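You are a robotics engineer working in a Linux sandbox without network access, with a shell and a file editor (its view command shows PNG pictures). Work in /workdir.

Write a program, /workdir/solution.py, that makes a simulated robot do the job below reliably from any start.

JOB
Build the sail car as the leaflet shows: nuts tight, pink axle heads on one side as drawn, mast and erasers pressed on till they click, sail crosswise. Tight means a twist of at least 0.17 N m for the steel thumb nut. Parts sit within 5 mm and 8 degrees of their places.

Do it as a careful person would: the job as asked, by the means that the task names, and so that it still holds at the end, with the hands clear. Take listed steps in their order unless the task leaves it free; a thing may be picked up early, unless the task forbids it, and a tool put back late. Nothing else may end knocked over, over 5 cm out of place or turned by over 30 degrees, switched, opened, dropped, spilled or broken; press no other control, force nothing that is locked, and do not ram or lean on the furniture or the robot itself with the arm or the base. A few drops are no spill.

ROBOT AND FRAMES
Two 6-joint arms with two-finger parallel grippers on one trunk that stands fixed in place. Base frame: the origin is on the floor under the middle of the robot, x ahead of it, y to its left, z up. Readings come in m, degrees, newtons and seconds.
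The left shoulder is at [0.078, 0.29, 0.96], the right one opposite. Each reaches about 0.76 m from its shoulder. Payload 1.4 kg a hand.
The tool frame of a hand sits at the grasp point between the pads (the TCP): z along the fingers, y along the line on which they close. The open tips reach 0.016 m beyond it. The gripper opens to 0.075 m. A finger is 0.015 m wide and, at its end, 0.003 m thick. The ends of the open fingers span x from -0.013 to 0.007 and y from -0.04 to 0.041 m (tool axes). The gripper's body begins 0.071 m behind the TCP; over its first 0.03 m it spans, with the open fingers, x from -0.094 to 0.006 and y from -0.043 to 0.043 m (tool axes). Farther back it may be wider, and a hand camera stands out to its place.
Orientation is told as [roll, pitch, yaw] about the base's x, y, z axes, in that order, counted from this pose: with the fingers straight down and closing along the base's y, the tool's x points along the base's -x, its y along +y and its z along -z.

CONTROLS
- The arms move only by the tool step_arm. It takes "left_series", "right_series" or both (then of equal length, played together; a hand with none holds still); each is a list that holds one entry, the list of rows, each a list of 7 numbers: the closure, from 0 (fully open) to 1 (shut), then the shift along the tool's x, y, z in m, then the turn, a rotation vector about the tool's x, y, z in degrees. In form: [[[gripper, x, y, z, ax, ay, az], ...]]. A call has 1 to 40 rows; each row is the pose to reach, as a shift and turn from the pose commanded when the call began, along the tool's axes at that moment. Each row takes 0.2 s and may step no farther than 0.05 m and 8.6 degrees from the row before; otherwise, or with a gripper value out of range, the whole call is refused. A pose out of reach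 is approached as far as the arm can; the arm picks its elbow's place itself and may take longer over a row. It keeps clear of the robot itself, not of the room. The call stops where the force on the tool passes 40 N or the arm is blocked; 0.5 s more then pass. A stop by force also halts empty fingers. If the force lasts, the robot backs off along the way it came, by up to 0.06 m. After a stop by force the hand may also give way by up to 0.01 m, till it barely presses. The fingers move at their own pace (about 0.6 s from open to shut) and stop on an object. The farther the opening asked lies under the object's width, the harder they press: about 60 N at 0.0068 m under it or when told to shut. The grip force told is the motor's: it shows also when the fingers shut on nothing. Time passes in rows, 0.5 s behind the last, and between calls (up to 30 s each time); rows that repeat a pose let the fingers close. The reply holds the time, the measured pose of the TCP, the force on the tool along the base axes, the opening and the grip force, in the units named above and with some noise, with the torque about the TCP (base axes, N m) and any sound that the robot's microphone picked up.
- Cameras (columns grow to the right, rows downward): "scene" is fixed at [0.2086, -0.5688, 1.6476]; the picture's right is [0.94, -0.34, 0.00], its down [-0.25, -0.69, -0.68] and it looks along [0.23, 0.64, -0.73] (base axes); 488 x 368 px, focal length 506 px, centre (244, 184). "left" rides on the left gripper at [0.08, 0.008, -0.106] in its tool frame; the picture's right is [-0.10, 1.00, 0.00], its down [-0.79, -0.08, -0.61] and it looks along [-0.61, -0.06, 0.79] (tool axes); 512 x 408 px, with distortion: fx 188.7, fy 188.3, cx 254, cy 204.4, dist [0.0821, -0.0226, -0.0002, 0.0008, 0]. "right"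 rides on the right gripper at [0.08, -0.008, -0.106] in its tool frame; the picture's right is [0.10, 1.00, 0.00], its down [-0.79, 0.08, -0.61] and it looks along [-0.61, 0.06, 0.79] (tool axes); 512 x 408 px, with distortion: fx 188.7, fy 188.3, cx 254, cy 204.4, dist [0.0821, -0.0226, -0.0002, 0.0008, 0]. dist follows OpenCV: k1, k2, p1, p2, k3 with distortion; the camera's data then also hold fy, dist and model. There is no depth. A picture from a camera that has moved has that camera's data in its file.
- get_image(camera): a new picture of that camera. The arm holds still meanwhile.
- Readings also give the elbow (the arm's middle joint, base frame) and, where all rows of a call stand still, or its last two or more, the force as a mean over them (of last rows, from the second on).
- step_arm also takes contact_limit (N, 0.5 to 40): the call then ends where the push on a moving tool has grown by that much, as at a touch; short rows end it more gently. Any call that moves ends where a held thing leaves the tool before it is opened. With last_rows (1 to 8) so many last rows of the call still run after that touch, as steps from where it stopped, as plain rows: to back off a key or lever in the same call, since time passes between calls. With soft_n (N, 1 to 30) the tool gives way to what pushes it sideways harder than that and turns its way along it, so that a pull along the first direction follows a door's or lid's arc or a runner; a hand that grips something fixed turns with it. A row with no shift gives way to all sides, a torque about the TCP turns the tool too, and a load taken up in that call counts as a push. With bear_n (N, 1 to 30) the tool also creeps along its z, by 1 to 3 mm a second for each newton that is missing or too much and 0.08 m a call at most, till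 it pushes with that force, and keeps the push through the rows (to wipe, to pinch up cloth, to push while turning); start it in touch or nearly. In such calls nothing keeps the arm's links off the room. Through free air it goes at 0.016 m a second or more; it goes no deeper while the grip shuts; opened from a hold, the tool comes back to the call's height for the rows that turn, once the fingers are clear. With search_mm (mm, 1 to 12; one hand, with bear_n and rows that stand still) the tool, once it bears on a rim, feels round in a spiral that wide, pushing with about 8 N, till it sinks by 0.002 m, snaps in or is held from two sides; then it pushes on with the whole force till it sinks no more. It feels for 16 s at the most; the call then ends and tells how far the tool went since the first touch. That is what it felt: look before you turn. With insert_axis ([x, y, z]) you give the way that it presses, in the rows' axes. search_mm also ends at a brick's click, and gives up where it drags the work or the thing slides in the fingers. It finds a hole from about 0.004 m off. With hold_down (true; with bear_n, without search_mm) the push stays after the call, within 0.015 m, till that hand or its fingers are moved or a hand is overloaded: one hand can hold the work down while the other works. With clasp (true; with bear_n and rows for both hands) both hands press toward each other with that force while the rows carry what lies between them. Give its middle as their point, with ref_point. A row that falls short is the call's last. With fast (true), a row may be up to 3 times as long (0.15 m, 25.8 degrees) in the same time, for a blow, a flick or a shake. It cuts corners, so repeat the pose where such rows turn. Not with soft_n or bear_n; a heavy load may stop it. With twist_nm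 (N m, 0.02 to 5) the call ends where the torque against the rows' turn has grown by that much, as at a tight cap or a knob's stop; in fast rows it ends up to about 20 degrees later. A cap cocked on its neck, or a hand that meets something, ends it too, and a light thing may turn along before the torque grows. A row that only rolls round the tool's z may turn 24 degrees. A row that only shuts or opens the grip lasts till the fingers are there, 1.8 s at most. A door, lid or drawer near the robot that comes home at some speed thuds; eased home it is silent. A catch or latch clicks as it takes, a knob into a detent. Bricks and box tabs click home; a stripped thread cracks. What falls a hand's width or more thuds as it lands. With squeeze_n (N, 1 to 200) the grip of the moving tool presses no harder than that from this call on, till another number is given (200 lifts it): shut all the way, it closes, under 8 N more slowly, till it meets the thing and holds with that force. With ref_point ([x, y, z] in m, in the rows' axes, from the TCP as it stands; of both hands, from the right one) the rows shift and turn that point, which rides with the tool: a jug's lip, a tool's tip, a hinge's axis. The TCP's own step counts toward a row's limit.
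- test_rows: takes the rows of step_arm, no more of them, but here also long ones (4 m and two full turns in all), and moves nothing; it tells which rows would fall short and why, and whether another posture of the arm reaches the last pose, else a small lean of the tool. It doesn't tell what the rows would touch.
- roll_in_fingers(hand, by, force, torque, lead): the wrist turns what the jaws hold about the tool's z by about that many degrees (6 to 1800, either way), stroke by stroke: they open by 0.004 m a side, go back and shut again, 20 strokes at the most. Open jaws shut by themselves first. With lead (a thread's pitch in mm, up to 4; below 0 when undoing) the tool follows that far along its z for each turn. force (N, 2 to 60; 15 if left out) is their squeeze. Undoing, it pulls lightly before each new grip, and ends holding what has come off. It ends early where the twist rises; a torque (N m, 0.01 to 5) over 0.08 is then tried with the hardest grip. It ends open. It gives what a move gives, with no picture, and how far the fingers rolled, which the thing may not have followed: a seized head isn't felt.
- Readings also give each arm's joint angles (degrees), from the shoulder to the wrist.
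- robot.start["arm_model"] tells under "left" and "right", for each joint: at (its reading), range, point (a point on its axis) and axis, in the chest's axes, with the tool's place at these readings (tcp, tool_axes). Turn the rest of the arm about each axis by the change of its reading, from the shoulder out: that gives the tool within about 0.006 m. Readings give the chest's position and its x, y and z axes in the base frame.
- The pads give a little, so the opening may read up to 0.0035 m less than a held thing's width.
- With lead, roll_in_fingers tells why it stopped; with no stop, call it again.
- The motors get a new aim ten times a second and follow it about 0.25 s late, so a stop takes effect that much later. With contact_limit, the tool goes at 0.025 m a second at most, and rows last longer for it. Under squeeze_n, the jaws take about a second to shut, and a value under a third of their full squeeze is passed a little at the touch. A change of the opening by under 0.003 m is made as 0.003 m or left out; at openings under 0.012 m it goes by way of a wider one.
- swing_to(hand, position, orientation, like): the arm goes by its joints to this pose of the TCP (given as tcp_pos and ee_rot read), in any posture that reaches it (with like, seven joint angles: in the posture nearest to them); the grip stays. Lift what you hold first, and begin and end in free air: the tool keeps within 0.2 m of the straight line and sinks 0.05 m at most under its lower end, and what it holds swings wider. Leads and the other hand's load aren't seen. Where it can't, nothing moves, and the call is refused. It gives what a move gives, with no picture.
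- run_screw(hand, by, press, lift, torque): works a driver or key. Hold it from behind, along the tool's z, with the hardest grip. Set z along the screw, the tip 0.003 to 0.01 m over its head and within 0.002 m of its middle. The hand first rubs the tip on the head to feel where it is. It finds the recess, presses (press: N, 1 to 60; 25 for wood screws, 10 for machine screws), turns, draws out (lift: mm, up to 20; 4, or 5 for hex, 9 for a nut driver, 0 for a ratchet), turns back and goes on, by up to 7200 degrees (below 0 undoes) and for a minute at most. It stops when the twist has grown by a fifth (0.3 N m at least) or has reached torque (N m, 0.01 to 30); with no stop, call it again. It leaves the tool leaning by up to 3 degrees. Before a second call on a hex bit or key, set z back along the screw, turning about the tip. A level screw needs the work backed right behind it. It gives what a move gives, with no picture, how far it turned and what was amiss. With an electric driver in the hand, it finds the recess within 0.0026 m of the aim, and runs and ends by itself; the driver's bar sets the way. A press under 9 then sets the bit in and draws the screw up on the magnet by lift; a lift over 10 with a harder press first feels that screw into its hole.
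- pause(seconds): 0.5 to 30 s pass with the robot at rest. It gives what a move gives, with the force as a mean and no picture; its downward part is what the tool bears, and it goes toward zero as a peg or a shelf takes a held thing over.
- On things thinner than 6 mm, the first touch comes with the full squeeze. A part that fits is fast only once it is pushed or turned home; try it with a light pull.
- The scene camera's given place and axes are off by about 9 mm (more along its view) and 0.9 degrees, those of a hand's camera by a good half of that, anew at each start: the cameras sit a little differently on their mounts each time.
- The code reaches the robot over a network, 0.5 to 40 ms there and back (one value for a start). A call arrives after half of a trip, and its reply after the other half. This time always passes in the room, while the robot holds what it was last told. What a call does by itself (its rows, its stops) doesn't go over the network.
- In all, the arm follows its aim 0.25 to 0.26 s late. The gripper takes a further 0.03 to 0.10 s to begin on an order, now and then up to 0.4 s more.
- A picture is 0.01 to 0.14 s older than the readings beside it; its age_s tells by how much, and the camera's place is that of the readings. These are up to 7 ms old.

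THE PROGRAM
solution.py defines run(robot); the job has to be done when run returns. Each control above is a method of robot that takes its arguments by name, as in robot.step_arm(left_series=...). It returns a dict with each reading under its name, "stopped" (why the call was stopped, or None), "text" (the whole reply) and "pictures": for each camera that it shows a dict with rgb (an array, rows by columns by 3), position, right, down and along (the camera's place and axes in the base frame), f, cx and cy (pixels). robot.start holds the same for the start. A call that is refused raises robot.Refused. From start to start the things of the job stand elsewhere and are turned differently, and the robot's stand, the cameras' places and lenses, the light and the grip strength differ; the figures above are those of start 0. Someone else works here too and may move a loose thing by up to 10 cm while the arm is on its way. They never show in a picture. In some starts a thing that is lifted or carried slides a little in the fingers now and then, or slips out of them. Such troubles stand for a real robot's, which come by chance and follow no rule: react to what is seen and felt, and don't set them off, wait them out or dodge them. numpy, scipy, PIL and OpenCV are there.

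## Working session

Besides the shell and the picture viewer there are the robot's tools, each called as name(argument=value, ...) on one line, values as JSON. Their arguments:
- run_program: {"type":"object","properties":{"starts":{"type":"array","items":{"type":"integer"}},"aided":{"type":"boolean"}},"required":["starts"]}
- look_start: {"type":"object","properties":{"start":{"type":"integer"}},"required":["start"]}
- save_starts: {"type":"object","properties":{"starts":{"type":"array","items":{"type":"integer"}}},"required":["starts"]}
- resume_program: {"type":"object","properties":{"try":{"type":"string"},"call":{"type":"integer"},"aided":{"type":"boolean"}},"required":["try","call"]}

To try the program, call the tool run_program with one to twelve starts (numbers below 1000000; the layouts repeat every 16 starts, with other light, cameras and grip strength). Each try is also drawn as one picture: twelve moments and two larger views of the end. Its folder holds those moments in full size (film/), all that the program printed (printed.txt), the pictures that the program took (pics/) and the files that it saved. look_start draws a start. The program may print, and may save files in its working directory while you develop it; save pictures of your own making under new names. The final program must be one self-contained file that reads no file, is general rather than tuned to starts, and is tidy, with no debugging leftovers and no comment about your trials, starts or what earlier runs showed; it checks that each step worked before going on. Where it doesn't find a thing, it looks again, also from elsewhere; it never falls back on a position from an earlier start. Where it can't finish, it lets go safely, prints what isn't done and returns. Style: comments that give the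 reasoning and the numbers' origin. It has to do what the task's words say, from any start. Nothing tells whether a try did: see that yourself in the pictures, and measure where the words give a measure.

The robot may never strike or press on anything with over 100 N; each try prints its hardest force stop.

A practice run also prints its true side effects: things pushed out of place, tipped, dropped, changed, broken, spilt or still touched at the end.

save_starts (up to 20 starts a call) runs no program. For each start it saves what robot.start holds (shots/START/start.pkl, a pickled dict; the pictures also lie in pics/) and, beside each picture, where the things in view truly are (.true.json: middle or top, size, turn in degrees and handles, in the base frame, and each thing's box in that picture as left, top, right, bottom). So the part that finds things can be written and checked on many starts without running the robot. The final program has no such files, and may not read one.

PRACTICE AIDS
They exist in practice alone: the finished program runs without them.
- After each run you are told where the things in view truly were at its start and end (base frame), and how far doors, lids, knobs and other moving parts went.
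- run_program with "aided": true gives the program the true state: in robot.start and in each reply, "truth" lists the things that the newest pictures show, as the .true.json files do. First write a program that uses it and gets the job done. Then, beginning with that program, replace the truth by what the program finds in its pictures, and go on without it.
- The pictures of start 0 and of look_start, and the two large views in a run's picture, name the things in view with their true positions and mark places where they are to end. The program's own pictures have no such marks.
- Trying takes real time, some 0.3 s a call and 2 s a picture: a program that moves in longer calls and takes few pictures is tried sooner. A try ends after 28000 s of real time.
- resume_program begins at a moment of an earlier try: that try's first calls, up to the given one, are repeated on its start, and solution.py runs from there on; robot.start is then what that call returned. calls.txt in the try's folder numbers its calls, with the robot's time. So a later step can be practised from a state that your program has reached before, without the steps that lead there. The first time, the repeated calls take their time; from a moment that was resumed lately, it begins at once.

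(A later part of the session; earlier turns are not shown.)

```bash
cd /workdir && awk '/STEP/,0' runs/018_start16/dbg.txt | grep -v "home True" | cut -c1-210; awk '/STEP 1 /,0' runs/018_start29/dbg.txt | cut -c1-200 | tail -22
```

```text
#9 t15 c6 === STEP 12 mast
#9 t15 c6 TAKE mast left cost 7.1 z src [ 0.81 -0.3  -0.5 ] dst [ 0.81 -0.3  -0.5 ] at [102.5   0.   17. ] g [-3.4  0.  81.1] q [ 22.  39. 103. -24.  93.   3.]
#11 t18 c6 L4 l 0.78 n1043 x[-0.2  1.5  1.3 -0.1  0.2  0.2] | mast 0.79 n152 x[-0.8  0.3  0.   0.   0.   0. ] p[ 119.2 -169.6    0. ] z[0. 0. 1.]
#14 t22 c6   grip left 0 60 gap 9.4
#17 t25 c7 L5 l 0.80 n1061 x[ 0.4 -2.2  0.1  0.   0.2  0. ] | mast 0.66 n117 x[ 0.4  0.  -0.2 -0.1  1.3  0.1] p[97.6 -0.8 35.9] z[ 0.19 -0.07  0.98] | chassis 0.84 n228 x[0.  0.3 0.  0.  0.  0. ] p[0.  0.3 0. ]
#19 t26 c7 L6 l 0.80 n1034 x[ 0.1 -0.3  0.1  0.2  0.1  0.1] | mast 0.71 n120 x[-0.5 -0.1 -0.5  0.   0.6  0.1] p[99.9  1.9 36.7] z[ 0.17 -0.07  0.98]
#21 t31 c7   short l 1.5 [-6.5  2.4  1.5] [0.7 1.4 0. ] lag [0.  0.3 0.5 2.8 0.  0.1] gap 9.4
#22 t31 c7    TRUTH pencil [102   1  99] y-91.0 t0 | eraser [-15 -75   8] y168.0 t90 | chassis [17  0 33] y-90.0 t0
#22 t31 c7   short l 1.5 [-6.5  2.4  1.5] [0.7 1.4 0. ] lag [0.  0.3 0.5 2.8 0.  0.1] gap 9.4
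#23 t32 c7   short l 0.8 [-3.7  1.7  0.8] [0.2 0.5 0.1] lag [ 0.   1.2 -0.1 -1.7 -0.2  0.1] gap 9.4
#24 t32 c7    TRUTH pencil [103   0  99] y-91.0 t1 | eraser [-15 -75   8] y168.0 t90 | chassis [18  0 33] y-90.0 t0
#24 t32 c7   short l 0.8 [-3.7  1.7  0.8] [0.2 0.5 0.1] lag [ 0.   1.2 -0.1 -1.7 -0.2  0.1] gap 9.4
#24 t32 c7   short l 0.8 [-3.7  1.7  0.8] [0.2 0.5 0.1] lag [ 0.   1.2 -0.1 -1.7 -0.2  0.1] gap 9.4
#24 t32 c7   short l 0.8 [-3.7  1.7  0.8] [0.2 0.5 0.1] lag [ 0.   1.2 -0.1 -1.7 -0.2  0.1] gap 9.4
#24 t32 c7   short l 0.8 [-3.7  1.7  0.8] [0.2 0.5 0.1] lag [ 0.   1.2 -0.1 -1.7 -0.2  0.1] gap 9.4
#24 t32 c7   short l 0.8 [-3.7  1.7  0.8] [0.2 0.5 0.1] lag [ 0.   1.2 -0.1 -1.7 -0.2  0.1] gap 9.4
#24 t32 c7   short l 0.8 [-3.7  1.7  0.8] [0.2 0.5 0.1] lag [ 0.   1.2 -0.1 -1.7 -0.2  0.1] gap 9.4
#24 t32 c7   short l 0.8 [-3.7  1.7  0.8] [0.2 0.5 0.1] lag [ 0.   1.2 -0.1 -1.7 -0.2  0.1] gap 9.4
#24 t32 c7   short l 0.8 [-3.7  1.7  0.8] [0.2 0.5 0.1] lag [ 0.   1.2 -0.1 -1.7 -0.2  0.1] gap 9.4
#24 t32 c7   short l 0.8 [-3.7  1.7  0.8] [0.2 0.5 0.1] lag [ 0.   1.2 -0.1 -1.7 -0.2  0.1] gap 9.4
#24 t32 c7   short l 0.8 [-3.7  1.7  0.8] [0.2 0.5 0.1] lag [ 0.   1.2 -0.1 -1.7 -0.2  0.1] gap 9.4
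#24 t32 c7   short l 0.8 [-3.7  1.7  0.8] [0.2 0.5 0.1] lag [ 0.   1.2 -0.1 -1.7 -0.2  0.1] gap 9.4
#24 t32 c7   short l 0.8 [-3.7  1.7  0.8] [0.2 0.5 0.1] lag [ 0.   1.2 -0.1 -1.7 -0.2  0.1] gap 9.4
#24 t32 c7   short l 0.8 [-3.7  1.7  0.8] [0.2 0.5 0.1] lag [ 0.   1.2 -0.1 -1.7 -0.2  0.1] gap 9.4
#24 t32 c7   short l 0.8 [-3.7  1.7  0.8] [0.2 0.5 0.1] lag [ 0.   1.2 -0.1 -1.7 -0.2  0.1] gap 9.4
#25 t35 c7   short l 1.0 [-3.6  1.9  1. ] [ 0.1  0.6 -0.1] lag [ 0.2  0.7 -0.2 -0.1  0.4  0. ] gap 9.4
#25 t35 c7   short l 1.0 [-3.6  1.9  1. ] [ 0.1  0.6 -0.1] lag [ 0.2  0.7 -0.2 -0.1  0.4  0. ] gap 9.4
#25 t35 c7   short l 1.0 [-3.6  1.9  1. ] [ 0.1  0.6 -0.1] lag [ 0.2  0.7 -0.2 -0.1  0.4  0. ] gap 9.4
#25 t35 c7   short l 1.0 [-3.6  1.9  1. ] [ 0.1  0.6 -0.1] lag [ 0.2  0.7 -0.2 -0.1  0.4  0. ] gap 9.4
#25 t35 c7   short l 1.0 [-3.6  1.9  1. ] [ 0.1  0.6 -0.1] lag [ 0.2  0.7 -0.2 -0.1  0.4  0. ] gap 9.4
#25 t35 c7   short l 1.0 [-3.6  1.9  1. ] [ 0.1  0.6 -0.1] lag [ 0.2  0.7 -0.2 -0.1  0.4  0. ] gap 9.4
#25 t35 c7   short l 1.0 [-3.6  1.9  1. ] [ 0.1  0.6 -0.1] lag [ 0.2  0.7 -0.2 -0.1  0.4  0. ] gap 9.4
#25 t35 c7   short l 1.0 [-3.6  1.9  1. ] [ 0.1  0.6 -0.1] lag [ 0.2  0.7 -0.2 -0.1  0.4  0. ] gap 9.4
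#25 t35 c7   short l 1.0 [-3.6  1.9  1. ] [ 0.1  0.6 -0.1] lag [ 0.2  0.7 -0.2 -0.1  0.4  0. ] gap 9.4
#25 t35 c7   short l 1.0 [-3.6  1.9  1. ] [ 0.1  0.6 -0.1] lag [ 0.2  0.7 -0.2 -0.1  0.4  0. ] gap 9.4
#25 t35 c7   short l 1.0 [-3.6  1.9  1. ] [ 0.1  0.6 -0.1] lag [ 0.2  0.7 -0.2 -0.1  0.4  0. ] gap 9.4
#25 t35 c7   short l 1.0 [-3.6  1.9  1. ] [ 0.1  0.6 -0.1] lag [ 0.2  0.7 -0.2 -0.1  0.4  0. ] gap 9.4
#25 t35 c7   short l 1.0 [-3.6  1.9  1. ] [ 0.1  0.6 -0.1] lag [ 0.2  0.7 -0.2 -0.1  0.4  0. ] gap 9.4
#25 t35 c7   short l 1.0 [-3.6  1.9  1. ] [ 0.1  0.6 -0.1] lag [ 0.2  0.7 -0.2 -0.1  0.4  0. ] gap 9.4
#25 t35 c7   short l 1.0 [-3.6  1.9  1. ] [ 0.1  0.6 -0.1] lag [ 0.2  0.7 -0.2 -0.1  0.4  0. ] gap 9.4
#25 t35 c7   short l 1.0 [-3.6  1.9  1. ] [ 0.1  0.6 -0.1] lag [ 0.2  0.7 -0.2 -0.1  0.4  0. ] gap 9.4
#25 t35 c7   short l 1.0 [-3.6  1.9  1. ] [ 0.1  0.6 -0.1] lag [ 0.2  0.7 -0.2 -0.1  0.4  0. ] gap 9.4
#25 t35 c7   short l 1.0 [-3.6  1.9  1. ] [ 0.1  0.6 -0.1] lag [ 0.2  0.7 -0.2 -0.1  0.4  0. ] gap 9.4
#26 t40 c7    said ['heard: snap']
#26 t40 c7 pressed True
#27 t40 c7    TRUTH pencil [103   0  98] y-91.0 t1 | eraser [-15 -75   8] y169.0 t90 | chassis [18  0 33] y-90.0 t0
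#29 t42 c7   grip left 28.0 gap 28.3
#31 t43 c7 L7 l 0.80 n1016 x[ 0.1  1.6  0.7 -0.1 -0.1 -0.1] | mast 0.92 n159 x[-1.1  0.6  0.6  0.   0.   0. ] p[101.4   1.   17.6] z[0. 0. 1.]
#32 t43 c7    TRUTH pencil [103   0  98] y-91.0 t0 | chassis [18  0 33] y-90.0 t0
#32 t43 c7 checkpoint 12
#32 t43 c7 === STEP 13 sail
#32 t43 c8 TAKE sail right cost 4.4 z src [ 0.26  0.72 -0.64] dst [ 0.59  0.49 -0.64] at [ 120. -275.    0.] g [-2.1 -5.7 75. ] q [  8.  47.  84.   4.  66. -26.]
#35 t51 c9 L8 r 0.82 n2005 x[-4.1 -3.3  1.5 -0.9 -0.3  0.5] | sail 0.92 n237 x[-0.1  0.   0.   0.   0.   0.3] p[ 119.9 -275.     0. ] z[0. 0. 1.]
#39 t57 c9   grip right 0 10 gap 15.3
#41 t60 c9   grip right 32.5 gap 32.2
#43 t62 c9 L9 r 0.81 n1695 x[-1.2  0.9  0.9 -0.6  0.   0.1] | sail 0.83 n298 x[-1.3 -0.3  0.7  0.2 -0.4  0.2] p[ 118.8 -275.2    0.7] z[-0.01  0.    1.  ]
#43 t62 c9 TAKE sail right cost 4.2 z src [ 0.6   0.72 -0.34] dst [ 0.16  0.93 -0.34] at [101.4   1.   77.6] g [-1.3 -7.6 72.6] q [ 27.  66.  44.  12.  43. -29.]
#45 t64 c9 L10 r 0.79 n1270 x[-1.3  0.4  0.5 -0.2 -0.1  0. ] | sail 0.97 n269 x[-0.1  0.   0.   0.1  0.   0.4] p[ 118.7 -275.1    0.7] z[-0.01  0.    1.  ]
#49 t69 c9   grip right 0 10 gap 14.8
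#52 t74 c10 L11 r 0.86 n561 x[ 0.9  1.  -0.1  0.1  0.3 -0.3] | sail 0.86 n263 x[ 0.4  0.4  0.5  0.9 -0.6  0.8] p[101.4   2.1 189.6] z[ 0.   -0.01  1.  ] | mast 0.93 n81 x[ 1.  -0.5 -0.1  0.4  0.6  0. ] p[101.5 
#55 t77 c10   short r 98.5 [ 0.3 -0.1 98.5] [0.  0.  0.1] lag [-0.1  0.1  0.6 -0.8 -0.3  0. ] gap 14.8
#56 t77 c10    TRUTH sail [105   2 213] y-110.0 t1 | chassis [18  0 33] y-90.0 t0 | board [0 0 8] y-90.0 t0 | leaflet [320 -91 122] y-91.0 t0
#56 t77 c10   short r 98.5 [ 0.3 -0.1 98.5] [0.  0.  0.1] lag [-0.1  0.1  0.6 -0.8 -0.3  0. ] gap 14.8
#57 t79 c10   short r 75.2 [ 0.2 -0.1 75.2] [ 0.1 -0.1  0.1] lag [-0.1  0.6  0.  -0.1  0.1  0. ] gap 14.8
#58 t80 c10   short r 52.8 [ 0.5 -0.4 52.8] [ 0.1 -0.1  0. ] lag [ 0.   0.6  0.1 -0.3  0.1 -0.1] gap 14.8
#59 t82 c10   short r 29.6 [-0.3  0.  29.6] [0.1 0.  0.1] lag [ 0.   0.6  0.1 -0.4  0.1 -0.1] gap 14.8
#60 t83 c10   short r 7.4 [-1.1  1.9  7.4] [ 0.1 -0.1  0.3] lag [-0.1  0.6  0.2 -0.4  0.3  0. ] gap 14.8
#61 t84 c10   short r 2.2 [0.1 0.5 2.2] [ 0.2 -0.1  0.2] lag [-0.1  0.7  0.3 -0.5  0.5 -0.1] gap 14.8
#62 t85 c10   short r 1.2 [-0.8  1.7  1.2] [0.2 0.  0.4] lag [ 0.   0.5  0.5 -0.7  0.6 -0.1] gap 14.8
#63 t85 c10    TRUTH sail [104   2 116] y-111.0 t1 | chassis [18  1 33] y-90.0 t0 | board [0 0 8] y-90.0 t0 | leaflet [320 -91 122] y-91.0 t0
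#66 t89 c10   grip right 32.5 gap 32.8
#68 t90 c10 L12 r 0.87 n752 x[ 0.3  0.5  0.7  0.   0.2 -0.1] | sail 0.80 n169 x[ 0.1 -0.7  0.   0.  -0.6 -2.2] p[102.7  -0.1  77.4] z[ 0.   -0.01  1.  ]
#69 t90 c10    TRUTH sail [103   0 115] y-92.0 t0
#69 t90 c10 checkpoint 13
#69 t90 c10 === STEP 14 square
#70 t90 c10    TRUTH sail [103   0 115] y-92.0 t0
#70 t90 c10 checkpoint 14
#70 t90 c10 === STEP 15 cap
#70 t90 c10 TAKE mast eraser left cost 11.8 z src [ 0.63 -0.14 -0.77] dst [ 0.58  0.5  -0.65] at [103.    0.1 152.5] g [11.   0.  24.4] q [  39.   58.   52.   54.  141. -107.]
#73 t97 c10 L13 l 0.75 n1887 x[-0.2  1.   1.6  0.   0.   0.1] | mast eraser 0.90 n55 x[ 0.   0.3 -0.1  0.   0.1  0. ] p[  2.2 -78.6   8.1] z[-0.98  0.21  0.  ]
#77 t103 c11   grip left 0 12 gap 12.9
#80 t110 c11 L14 l 0.88 n1175 x[-0.6  0.2 -1.1 -0.5 -0.1  0.1] | mast eraser 0.70 n57 x[0.6 0.1 0.1 0.  0.6 0.1] p[103.3  -1.3 194.8] z[-0.01  0.    1.  ] | mast 0.44 n2 x[-0.1  0.4  0.  -0.3  0.   0. ] p[101.5
#84 t114 c11   short l 24.4 [ 0.1 -1.  24.4] [-0.3 -0.1  0.2] lag [ 0.1 -0.2  1.2 -1.2  0.4 -0.1] gap 15.1
#85 t114 c11    TRUTH pencil [103   1  98] y-91.0 t0 | eraser [104   0 195] y-140.0 t1 | chassis [18  0 33] y-90.0 t0
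#85 t114 c11   short l 24.4 [ 0.1 -1.  24.4] [-0.3 -0.1  0.2] lag [ 0.1 -0.2  1.2 -1.2  0.4 -0.1] gap 15.1
#86 t116 c11   short l 2.4 [ 0.5 -0.8  2.4] [-0.1 -0.1  0.2] lag [ 0.   0.1  1.  -1.   0.2 -0.4] gap 15.1
#87 t116 c11   short l 3.2 [ 0.5 -0.9  3.2] [-0.3 -0.3  0.2] lag [ 0.  -0.2  1.  -1.   0.2 -0.4] gap 15.1
#88 t116 c11    TRUTH pencil [104   1  98] y-91.0 t0 | eraser [104   0 173] y-140.0 t1 | chassis [18  0 33] y-90.0 t0
#88 t116 c11   short l 3.2 [ 0.5 -0.9  3.2] [-0.3 -0.3  0.2] lag [ 0.  -0.2  1.  -1.   0.2 -0.4] gap 15.1
#88 t116 c11   short l 3.2 [ 0.5 -0.9  3.2] [-0.3 -0.3  0.2] lag [ 0.  -0.2  1.  -1.   0.2 -0.4] gap 15.1
#88 t116 c11   short l 3.2 [ 0.5 -0.9  3.2] [-0.3 -0.3  0.2] lag [ 0.  -0.2  1.  -1.   0.2 -0.4] gap 15.1
#88 t116 c11   short l 3.2 [ 0.5 -0.9  3.2] [-0.3 -0.3  0.2] lag [ 0.  -0.2  1.  -1.   0.2 -0.4] gap 15.1
#88 t116 c11   short l 3.2 [ 0.5 -0.9  3.2] [-0.3 -0.3  0.2] lag [ 0.  -0.2  1.  -1.   0.2 -0.4] gap 15.1
#88 t116 c11   short l 3.2 [ 0.5 -0.9  3.2] [-0.3 -0.3  0.2] lag [ 0.  -0.2  1.  -1.   0.2 -0.4] gap 15.1
#88 t116 c11   short l 3.2 [ 0.5 -0.9  3.2] [-0.3 -0.3  0.2] lag [ 0.  -0.2  1.  -1.   0.2 -0.4] gap 15.1
#88 t116 c11   short l 3.2 [ 0.5 -0.9  3.2] [-0.3 -0.3  0.2] lag [ 0.  -0.2  1.  -1.   0.2 -0.4] gap 15.1
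#88 t116 c11   short l 3.2 [ 0.5 -0.9  3.2] [-0.3 -0.3  0.2] lag [ 0.  -0.2  1.  -1.   0.2 -0.4] gap 15.1
#88 t116 c11   short l 3.2 [ 0.5 -0.9  3.2] [-0.3 -0.3  0.2] lag [ 0.  -0.2  1.  -1.   0.2 -0.4] gap 15.1
#88 t116 c11   short l 3.2 [ 0.5 -0.9  3.2] [-0.3 -0.3  0.2] lag [ 0.  -0.2  1.  -1.   0.2 -0.4] gap 15.1
#88 t116 c11   short l 3.2 [ 0.5 -0.9  3.2] [-0.3 -0.3  0.2] lag [ 0.  -0.2  1.  -1.   0.2 -0.4] gap 15.1
#88 t116 c11   short l 3.2 [ 0.5 -0.9  3.2] [-0.3 -0.3  0.2] lag [ 0.  -0.2  1.  -1.   0.2 -0.4] gap 15.1
#88 t116 c11   short l 3.2 [ 0.5 -0.9  3.2] [-0.3 -0.3  0.2] lag [ 0.  -0.2  1.  -1.   0.2 -0.4] gap 15.1
#89 t120 c11   short l 3.0 [ 0.1 -0.2  3. ] [ 0.3 -0.1  0.2] lag [ 0.   0.   0.3  0.1 -0.8 -0.1] gap 15.1
#89 t120 c11   short l 3.0 [ 0.1 -0.2  3. ] [ 0.3 -0.1  0.2] lag [ 0.   0.   0.3  0.1 -0.8 -0.1] gap 15.1
#89 t120 c11   short l 3.0 [ 0.1 -0.2  3. ] [ 0.3 -0.1  0.2] lag [ 0.   0.   0.3  0.1 -0.8 -0.1] gap 15.1
#89 t120 c11   short l 3.0 [ 0.1 -0.2  3. ] [ 0.3 -0.1  0.2] lag [ 0.   0.   0.3  0.1 -0.8 -0.1] gap 15.1
#89 t120 c11   short l 3.0 [ 0.1 -0.2  3. ] [ 0.3 -0.1  0.2] lag [ 0.   0.   0.3  0.1 -0.8 -0.1] gap 15.1
#89 t120 c11   short l 3.0 [ 0.1 -0.2  3. ] [ 0.3 -0.1  0.2] lag [ 0.   0.   0.3  0.1 -0.8 -0.1] gap 15.1
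#89 t120 c11   short l 3.0 [ 0.1 -0.2  3. ] [ 0.3 -0.1  0.2] lag [ 0.   0.   0.3  0.1 -0.8 -0.1] gap 15.1
#89 t120 c11   short l 3.0 [ 0.1 -0.2  3. ] [ 0.3 -0.1  0.2] lag [ 0.   0.   0.3  0.1 -0.8 -0.1] gap 15.1
#89 t120 c11   short l 3.0 [ 0.1 -0.2  3. ] [ 0.3 -0.1  0.2] lag [ 0.   0.   0.3  0.1 -0.8 -0.1] gap 15.1
#89 t120 c11   short l 3.0 [ 0.1 -0.2  3. ] [ 0.3 -0.1  0.2] lag [ 0.   0.   0.3  0.1 -0.8 -0.1] gap 15.1
#89 t120 c11   short l 3.0 [ 0.1 -0.2  3. ] [ 0.3 -0.1  0.2] lag [ 0.   0.   0.3  0.1 -0.8 -0.1] gap 15.1
#89 t120 c11   short l 3.0 [ 0.1 -0.2  3. ] [ 0.3 -0.1  0.2] lag [ 0.   0.   0.3  0.1 -0.8 -0.1] gap 15.1
#89 t120 c11   short l 3.0 [ 0.1 -0.2  3. ] [ 0.3 -0.1  0.2] lag [ 0.   0.   0.3  0.1 -0.8 -0.1] gap 15.1
#89 t120 c11   short l 3.0 [ 0.1 -0.2  3. ] [ 0.3 -0.1  0.2] lag [ 0.   0.   0.3  0.1 -0.8 -0.1] gap 15.1
#89 t120 c11   short l 3.0 [ 0.1 -0.2  3. ] [ 0.3 -0.1  0.2] lag [ 0.   0.   0.3  0.1 -0.8 -0.1] gap 15.1
#89 t120 c11   short l 3.0 [ 0.1 -0.2  3. ] [ 0.3 -0.1  0.2] lag [ 0.   0.   0.3  0.1 -0.8 -0.1] gap 15.1
#89 t120 c11   short l 3.0 [ 0.1 -0.2  3. ] [ 0.3 -0.1  0.2] lag [ 0.   0.   0.3  0.1 -0.8 -0.1] gap 15.1
#89 t120 c11   short l 3.0 [ 0.1 -0.2  3. ] [ 0.3 -0.1  0.2] lag [ 0.   0.   0.3  0.1 -0.8 -0.1] gap 15.1
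#90 t124 c11    said ['heard: snap']
#90 t124 c11 pressed True
#91 t124 c11    TRUTH pencil [103   1  98] y-91.0 t0 | eraser [103   1 172] y-140.0 t0 | chassis [18  0 33] y-90.0 t0
#93 t126 c11   grip left 34.5 gap 34.1
#95 t127 c11 L15 l 0.88 n1236 x[ 0.8 -0.8  1.2  0.1  0.2 -0.1] | mast eraser 0.84 n61 x[ 0.1  0.1  0.2  0.4 -0.3  0. ] p[103.1   0.9 152.7] z[ 0.01 -0.01  1.  ]
#96 t127 c11    TRUTH sail [103   0 115] y-92.0 t0 | pencil [103   1  98] y-91.0 t0 | eraser [103   1 172] y-140.0 t0
#96 t127 c11 checkpoint 15
#44 t70 c23 === STEP 1 nut
#44 t70 c31 TAKE nut left cost 4.3 z src [-0.07  0.42 -0.91] dst [ 0.66  0.46 -0.6 ] at [-130.   60.   13.] g [ -6.6   0.  -12.8] q [ 53.  27. 134.  16. 143.  77.]
#46 t82 c31 L15 l 0.72 n1242 x[-1.2 -0.3 -0.2 -0.1 -0.2 -0.1] | nut 0.95 n56 x[ 0.  -0.2  0.  -0.1  0.   0.5] p[-180.9   24.    -4. ] z[ 0.  0. -1.]
#48 t84 c31   home True [-0.5  0.  -1. ] [ 0.1  0.  -0.1]
#52 t88 c31   home False [ 0.8  0.2 -0.8] [-0.1 -0.1  0.1]
#53 t89 c31   grip left 0 20 gap 24.2
#54 t91 c32 py", line 2042, in approach
    arm = self.bring(part, [goal for goal in goals if only in (None, goal.arm)]).arm
          ~~~~~~~~~~^^^^^^^^^^^^^^^^^^^^^^^^^^^^^^^^^^^^^^^^^^^^^^^^^^^^^^^^^^^^
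  File "solution.py", line 1734, in bring
    self.go_round(detour)
    ~~~~~~~~~~~~~^^^^^^^^
  File "solution.py", line 1750, in go_round
    self.carry(plan)
    ~~~~~~~~~~^^^^^^
  File "solution.py", line 1723, in carry
    self.travel(plan.arm, self.tool_for(plan.arm, plan.places[0]))
    ~~~~~~~~~~~^^^^^^^^^^^^^^^^^^^^^^^^^^^^^^^^^^^^^^^^^^^^^^^^^^^
  File "solution.py", line 1261, in travel
    raise NoWay('no free way for the %s hand' % arm.name)
<run_path>.NoWay: no free way for the left hand
```

```bash
cd /workdir && awk '/STEP/,0' runs/018_start24/dbg.txt | grep -v "home True" | grep -v " L[0-9]" | cut -c1-170
```

```text
#9 t14 c6 === STEP 12 mast
#9 t14 c6 TAKE mast right cost 4.3 z src [ 0.49  0.09 -0.87] dst [ 0.43  0.25 -0.87] at [102.5   0.   17. ] g [-2.4  0.  92.6] q [30. 55. 54. 41. 87.  0.]
#18 t27 c6   grip right 0 60 gap 9.0
#28 t38 c7   short r 6.2 [ 0.1 -0.7  6.2] [-0.2  0.1  0. ] lag [ 0.1  0.9 -0.2  2.3 -0.1  0.1] gap 9.0
#29 t38 c7    TRUTH pencil [103   0 106] y-71.0 t2 | eraser [98 78  8] y158.0 t90 | chassis [17  0 33] y-90.0 t0
#29 t38 c7   short r 6.2 [ 0.1 -0.7  6.2] [-0.2  0.1  0. ] lag [ 0.1  0.9 -0.2  2.3 -0.1  0.1] gap 9.0
#30 t39 c7   short r 0.5 [1.3 0.8 0.5] [ 0.  -0.4 -0.1] lag [ 0.   0.   0.2 -0.2 -0.4  0. ] gap 9.0
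#31 t39 c7    TRUTH pencil [104   1  99] y-71.0 t1 | eraser [98 78  8] y158.0 t90 | chassis [17  0 33] y-90.0 t0
#31 t39 c7   short r 0.5 [1.3 0.8 0.5] [ 0.  -0.4 -0.1] lag [ 0.   0.   0.2 -0.2 -0.4  0. ] gap 9.0
#31 t39 c7   short r 0.5 [1.3 0.8 0.5] [ 0.  -0.4 -0.1] lag [ 0.   0.   0.2 -0.2 -0.4  0. ] gap 9.0
#31 t39 c7   short r 0.5 [1.3 0.8 0.5] [ 0.  -0.4 -0.1] lag [ 0.   0.   0.2 -0.2 -0.4  0. ] gap 9.0
#31 t39 c7   short r 0.5 [1.3 0.8 0.5] [ 0.  -0.4 -0.1] lag [ 0.   0.   0.2 -0.2 -0.4  0. ] gap 9.0
#31 t39 c7   short r 0.5 [1.3 0.8 0.5] [ 0.  -0.4 -0.1] lag [ 0.   0.   0.2 -0.2 -0.4  0. ] gap 9.0
#31 t39 c7   short r 0.5 [1.3 0.8 0.5] [ 0.  -0.4 -0.1] lag [ 0.   0.   0.2 -0.2 -0.4  0. ] gap 9.0
#31 t39 c7   short r 0.5 [1.3 0.8 0.5] [ 0.  -0.4 -0.1] lag [ 0.   0.   0.2 -0.2 -0.4  0. ] gap 9.0
#31 t39 c7   short r 0.5 [1.3 0.8 0.5] [ 0.  -0.4 -0.1] lag [ 0.   0.   0.2 -0.2 -0.4  0. ] gap 9.0
#31 t39 c7   short r 0.5 [1.3 0.8 0.5] [ 0.  -0.4 -0.1] lag [ 0.   0.   0.2 -0.2 -0.4  0. ] gap 9.0
#31 t39 c7   short r 0.5 [1.3 0.8 0.5] [ 0.  -0.4 -0.1] lag [ 0.   0.   0.2 -0.2 -0.4  0. ] gap 9.0
#31 t39 c7   short r 0.5 [1.3 0.8 0.5] [ 0.  -0.4 -0.1] lag [ 0.   0.   0.2 -0.2 -0.4  0. ] gap 9.0
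#31 t39 c7   short r 0.5 [1.3 0.8 0.5] [ 0.  -0.4 -0.1] lag [ 0.   0.   0.2 -0.2 -0.4  0. ] gap 9.0
#31 t39 c7   short r 0.5 [1.3 0.8 0.5] [ 0.  -0.4 -0.1] lag [ 0.   0.   0.2 -0.2 -0.4  0. ] gap 9.0
#31 t39 c7   short r 0.5 [1.3 0.8 0.5] [ 0.  -0.4 -0.1] lag [ 0.   0.   0.2 -0.2 -0.4  0. ] gap 9.0
#32 t43 c7   short r 0.5 [ 1.3 -0.2  0.5] [ 0.  -0.3 -0.1] lag [ 0.1  0.5 -0.4  0.8 -0.1  0. ] gap 9.0
#32 t43 c7   short r 0.5 [ 1.3 -0.2  0.5] [ 0.  -0.3 -0.1] lag [ 0.1  0.5 -0.4  0.8 -0.1  0. ] gap 9.0
#32 t43 c7   short r 0.5 [ 1.3 -0.2  0.5] [ 0.  -0.3 -0.1] lag [ 0.1  0.5 -0.4  0.8 -0.1  0. ] gap 9.0
#32 t43 c7   short r 0.5 [ 1.3 -0.2  0.5] [ 0.  -0.3 -0.1] lag [ 0.1  0.5 -0.4  0.8 -0.1  0. ] gap 9.0
#32 t43 c7   short r 0.5 [ 1.3 -0.2  0.5] [ 0.  -0.3 -0.1] lag [ 0.1  0.5 -0.4  0.8 -0.1  0. ] gap 9.0
#32 t43 c7   short r 0.5 [ 1.3 -0.2  0.5] [ 0.  -0.3 -0.1] lag [ 0.1  0.5 -0.4  0.8 -0.1  0. ] gap 9.0
#32 t43 c7   short r 0.5 [ 1.3 -0.2  0.5] [ 0.  -0.3 -0.1] lag [ 0.1  0.5 -0.4  0.8 -0.1  0. ] gap 9.0
#32 t43 c7   short r 0.5 [ 1.3 -0.2  0.5] [ 0.  -0.3 -0.1] lag [ 0.1  0.5 -0.4  0.8 -0.1  0. ] gap 9.0
#32 t43 c7   short r 0.5 [ 1.3 -0.2  0.5] [ 0.  -0.3 -0.1] lag [ 0.1  0.5 -0.4  0.8 -0.1  0. ] gap 9.0
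#32 t43 c7   short r 0.5 [ 1.3 -0.2  0.5] [ 0.  -0.3 -0.1] lag [ 0.1  0.5 -0.4  0.8 -0.1  0. ] gap 9.0
#32 t43 c7   short r 0.5 [ 1.3 -0.2  0.5] [ 0.  -0.3 -0.1] lag [ 0.1  0.5 -0.4  0.8 -0.1  0. ] gap 9.0
#32 t43 c7   short r 0.5 [ 1.3 -0.2  0.5] [ 0.  -0.3 -0.1] lag [ 0.1  0.5 -0.4  0.8 -0.1  0. ] gap 9.0
#32 t43 c7   short r 0.5 [ 1.3 -0.2  0.5] [ 0.  -0.3 -0.1] lag [ 0.1  0.5 -0.4  0.8 -0.1  0. ] gap 9.0
#32 t43 c7   short r 0.5 [ 1.3 -0.2  0.5] [ 0.  -0.3 -0.1] lag [ 0.1  0.5 -0.4  0.8 -0.1  0. ] gap 9.0
#32 t43 c7   short r 0.5 [ 1.3 -0.2  0.5] [ 0.  -0.3 -0.1] lag [ 0.1  0.5 -0.4  0.8 -0.1  0. ] gap 9.0
#32 t43 c7   short r 0.5 [ 1.3 -0.2  0.5] [ 0.  -0.3 -0.1] lag [ 0.1  0.5 -0.4  0.8 -0.1  0. ] gap 9.0
#32 t43 c7   short r 0.5 [ 1.3 -0.2  0.5] [ 0.  -0.3 -0.1] lag [ 0.1  0.5 -0.4  0.8 -0.1  0. ] gap 9.0
#32 t43 c7   short r 0.5 [ 1.3 -0.2  0.5] [ 0.  -0.3 -0.1] lag [ 0.1  0.5 -0.4  0.8 -0.1  0. ] gap 9.0
#33 t47 c7    said ['heard: snap']
#33 t47 c7 pressed True
#34 t47 c7    TRUTH pencil [104   0  98] y-71.0 t1 | eraser [98 78  8] y158.0 t90 | chassis [17  0 33] y-90.0 t0
#36 t49 c7   grip right 28.0 gap 28.1
#39 t50 c7    TRUTH pencil [103  -1  98] y-71.0 t0 | chassis [18  0 33] y-90.0 t0
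#39 t50 c7 checkpoint 12
#39 t50 c7 === STEP 13 sail
#39 t50 c7 TAKE sail right cost 3.4 z src [ 0.24  0.66 -0.71] dst [ 0.23  0.66 -0.71] at [102.8  -0.2  77.1] g [-1.9 -5.2 75.5] q [ 23.  47.  63.  36.  56. -36.]
#48 t60 c8   home False [-0.1 -0.2 -1.2] [ 0.   0.  -0.2]
#49 t62 c8   grip right 0 10 gap 15.3
#55 t70 c8   short r 93.7 [ 0.  -0.2 93.7] [-0.2  0.2  0. ] lag [-0.2 -0.2 -0.4  0.1 -0.3 -0.3] gap 15.3
#56 t70 c8    TRUTH sail [103   1 208] y-130.0 t1 | chassis [18  0 33] y-90.0 t0 | board [0 0 8] y-90.0 t0 | leaflet [324  43 122] y-102.0 t0
#56 t70 c8   short r 93.7 [ 0.  -0.2 93.7] [-0.2  0.2  0. ] lag [-0.2 -0.2 -0.4  0.1 -0.3 -0.3] gap 15.3
#57 t71 c8   short r 71.1 [ 0.8 -0.7 71.1] [-0.2  0.1 -0.1] lag [-0.1 -0.3  0.7 -0.8 -0.2 -0.2] gap 15.3
#58 t73 c8   short r 45.0 [-0.3  0.7 45. ] [-0.2  0.1  0. ] lag [-0.3  0.1 -0.2  0.  -0.3 -0.2] gap 15.3
#59 t74 c8   short r 22.7 [ 0.5 -0.9 22.7] [-0.1 -0.1 -0.1] lag [-0.2  0.6  0.1 -0.3 -0.3 -0.2] gap 15.3
#60 t76 c8   short r 0.2 [ 1.2 -0.6  0.2] [ 0.  -0.2 -0.1] lag [-0.1  0.5  0.1 -0.2 -0.3 -0.2] gap 15.3
#61 t76 c8    TRUTH sail [104   0 115] y-130.0 t0 | chassis [18  0 33] y-90.0 t0 | board [0 0 8] y-90.0 t0 | leaflet [324  43 122] y-102.0 t0
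#63 t80 c8   grip right 32.5 gap 32.3
#66 t82 c8    TRUTH sail [103  -2 115] y-90.0 t0
#66 t82 c8 checkpoint 13
#66 t82 c8 === STEP 14 square
#67 t82 c8    TRUTH sail [103  -2 115] y-90.0 t0
#67 t82 c8 checkpoint 14
#67 t82 c8 === STEP 15 cap
#67 t82 c10 TAKE mast eraser left cost 7.6 z src [ 0.7  -0.3  -0.64] dst [ 0.66  0.38 -0.64] at [ 16.  109.2   8.3] g [12.   0.  25.6] q [ 41.  41. 107.  12. 138.  63.]
#76 t97 c11   grip left 0 12 gap 12.8
#82 t105 c11   grip left 34.5 gap 34.9
#84 t106 c12 TAKE mast eraser left cost 10.2 z src [ 0.28  0.16 -0.95] dst [ 0.81 -0.47 -0.35] at [103.6  -0.1 152.1] g [-10.8   0.   20.1] q [ 32.  31. 106. -24.  94.   
#90 t118 c12   grip left 0 12 gap 13.0
#95 t128 c13   short l 21.3 [ 1.1  0.4 21.3] [-0.1  0.1  0.2] lag [ 0.   0.4  0.3 -0.5 -0.4  0.2] gap 15.5
#96 t128 c13    TRUTH pencil [103  -1  98] y-71.0 t0 | eraser [106  -3 192] y150.0 t0 | chassis [18  0 33] y-90.0 t0
#96 t128 c13   short l 21.3 [ 1.1  0.4 21.3] [-0.1  0.1  0.2] lag [ 0.   0.4  0.3 -0.5 -0.4  0.2] gap 15.5
#97 t130 c13   short l 19.7 [ 6.5 -5.5 19.5] [-1.8 -3.  -0.3] lag [0.  1.3 0.8 1.5 0.  0. ] gap 15.5
#98 t130 c13    TRUTH pencil [107  -4  99] y-72.0 t3 | eraser [111  -7 191] y150.0 t4 | chassis [18 -1 38] y-90.0 t3
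#98 t130 c13   short l 19.7 [ 6.5 -5.5 19.5] [-1.8 -3.  -0.3] lag [0.  1.3 0.8 1.5 0.  0. ] gap 15.5
#98 t130 c13   short l 19.7 [ 6.5 -5.5 19.5] [-1.8 -3.  -0.3] lag [0.  1.3 0.8 1.5 0.  0. ] gap 15.5
#98 t130 c13   short l 19.7 [ 6.5 -5.5 19.5] [-1.8 -3.  -0.3] lag [0.  1.3 0.8 1.5 0.  0. ] gap 15.5
#98 t130 c13   short l 19.7 [ 6.5 -5.5 19.5] [-1.8 -3.  -0.3] lag [0.  1.3 0.8 1.5 0.  0. ] gap 15.5
#98 t130 c13   short l 19.7 [ 6.5 -5.5 19.5] [-1.8 -3.  -0.3] lag [0.  1.3 0.8 1.5 0.  0. ] gap 15.5
#98 t130 c13   short l 19.7 [ 6.5 -5.5 19.5] [-1.8 -3.  -0.3] lag [0.  1.3 0.8 1.5 0.  0. ] gap 15.5
#98 t130 c13   short l 19.7 [ 6.5 -5.5 19.5] [-1.8 -3.  -0.3] lag [0.  1.3 0.8 1.5 0.  0. ] gap 15.5
#98 t130 c13   short l 19.7 [ 6.5 -5.5 19.5] [-1.8 -3.  -0.3] lag [0.  1.3 0.8 1.5 0.  0. ] gap 15.5
#98 t130 c13   short l 19.7 [ 6.5 -5.5 19.5] [-1.8 -3.  -0.3] lag [0.  1.3 0.8 1.5 0.  0. ] gap 15.5
#98 t130 c13   short l 19.7 [ 6.5 -5.5 19.5] [-1.8 -3.  -0.3] lag [0.  1.3 0.8 1.5 0.  0. ] gap 15.5
#98 t130 c13   short l 19.7 [ 6.5 -5.5 19.5] [-1.8 -3.  -0.3] lag [0.  1.3 0.8 1.5 0.  0. ] gap 15.5
#98 t130 c13   short l 19.7 [ 6.5 -5.5 19.5] [-1.8 -3.  -0.3] lag [0.  1.3 0.8 1.5 0.  0. ] gap 15.5
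#98 t130 c13   short l 19.7 [ 6.5 -5.5 19.5] [-1.8 -3.  -0.3] lag [0.  1.3 0.8 1.5 0.  0. ] gap 15.5
#98 t130 c13   short l 19.7 [ 6.5 -5.5 19.5] [-1.8 -3.  -0.3] lag [0.  1.3 0.8 1.5 0.  0. ] gap 15.5
#99 t133 c13   short l 4.0 [-2.6  2.7  4.1] [1.  1.8 0.3] lag [ 0.  -0.7 -0.2  0.1 -0.2  0. ] gap 15.5
#99 t133 c13   short l 4.0 [-2.6  2.7  4.1] [1.  1.8 0.3] lag [ 0.  -0.7 -0.2  0.1 -0.2  0. ] gap 15.5
#99 t133 c13   short l 4.0 [-2.6  2.7  4.1] [1.  1.8 0.3] lag [ 0.  -0.7 -0.2  0.1 -0.2  0. ] gap 15.5
#99 t133 c13   short l 4.0 [-2.6  2.7  4.1] [1.  1.8 0.3] lag [ 0.  -0.7 -0.2  0.1 -0.2  0. ] gap 15.5
#99 t133 c13   short l 4.0 [-2.6  2.7  4.1] [1.  1.8 0.3] lag [ 0.  -0.7 -0.2  0.1 -0.2  0. ] gap 15.5
#99 t133 c13   short l 4.0 [-2.6  2.7  4.1] [1.  1.8 0.3] lag [ 0.  -0.7 -0.2  0.1 -0.2  0. ] gap 15.5
#99 t133 c13   short l 4.0 [-2.6  2.7  4.1] [1.  1.8 0.3] lag [ 0.  -0.7 -0.2  0.1 -0.2  0. ] gap 15.5
#99 t133 c13   short l 4.0 [-2.6  2.7  4.1] [1.  1.8 0.3] lag [ 0.  -0.7 -0.2  0.1 -0.2  0. ] gap 15.5
#99 t133 c13   short l 4.0 [-2.6  2.7  4.1] [1.  1.8 0.3] lag [ 0.  -0.7 -0.2  0.1 -0.2  0. ] gap 15.5
#99 t133 c13   short l 4.0 [-2.6  2.7  4.1] [1.  1.8 0.3] lag [ 0.  -0.7 -0.2  0.1 -0.2  0. ] gap 15.5
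#99 t133 c13   short l 4.0 [-2.6  2.7  4.1] [1.  1.8 0.3] lag [ 0.  -0.7 -0.2  0.1 -0.2  0. ] gap 15.5
#99 t133 c13   short l 4.0 [-2.6  2.7  4.1] [1.  1.8 0.3] lag [ 0.  -0.7 -0.2  0.1 -0.2  0. ] gap 15.5
#99 t133 c13   short l 4.0 [-2.6  2.7  4.1] [1.  1.8 0.3] lag [ 0.  -0.7 -0.2  0.1 -0.2  0. ] gap 15.5
#99 t133 c13   short l 4.0 [-2.6  2.7  4.1] [1.  1.8 0.3] lag [ 0.  -0.7 -0.2  0.1 -0.2  0. ] gap 15.5
#99 t133 c13   short l 4.0 [-2.6  2.7  4.1] [1.  1.8 0.3] lag [ 0.  -0.7 -0.2  0.1 -0.2  0. ] gap 15.5
#99 t133 c13   short l 4.0 [-2.6  2.7  4.1] [1.  1.8 0.3] lag [ 0.  -0.7 -0.2  0.1 -0.2  0. ] gap 15.5
#100 t137 c13    said ['heard: snap']
#100 t137 c13 pressed True
#101 t137 c13    TRUTH pencil [103  -1  98] y-72.0 t0 | eraser [103  -1 172] y150.0 t0 | chassis [18  0 33] y-91.0 t0
#102 t138 c13   grip left 34.5 gap 34.4
#105 t140 c13    TRUTH sail [103  -1 115] y-90.0 t0 | pencil [103  -1  98] y-72.0 t0 | eraser [103  -1 172] y150.0 t0
#105 t140 c13 checkpoint 15
```

```bash
cd /workdir; wc -l src/*.py dev/*.py; ls runs | tail -20
```

```text
    98 src/a_head.py
   490 src/b_vision.py
    61 src/c_kin.py
   260 src/d_kit.py
   205 src/e_arm.py
   151 src/f_move.py
   248 src/g_see.py
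   271 src/h_handle.py
   397 src/i_build.py
    13 dev/armfit.py
    29 dev/armfit2.py
    62 dev/ba.py
    46 dev/base.py
    93 dev/dbg.py
    22 dev/e1.py
    27 dev/e10.py
    35 dev/e11.py
    47 dev/e12.py
    38 dev/e13.py
    29 dev/e2.py
    32 dev/e3.py
    55 dev/e4.py
    62 dev/e5.py
    12 dev/e6.py
    35 dev/e7.py
    40 dev/e8.py
    35 dev/e9.py
    82 dev/geo.py
    29 dev/kin.py
    30 dev/lib.py
    60 dev/mock.py
    12 dev/rec.py
    13 dev/sheet.py
    29 dev/t1.py
    16 dev/t10.py
    12 dev/t11.py
    29 dev/t2.py
     7 dev/t3.py
    16 dev/t4.py
    36 dev/t5.py
    32 dev/t6.py
    24 dev/t7.py
    32 dev/t8.py
    20 dev/t9.py
    80 dev/wire.py
    79 dev/wire2.py
  3531 total
009_start14
009_start2
009_start5
009_start6
009_start9
010_start15
010_start4
011_start15
012_start15
013_start15
014_start16
014_start20
014_start24
014_start29
015_start24
016_start24
017_start24
018_start16
018_start24
018_start29
```

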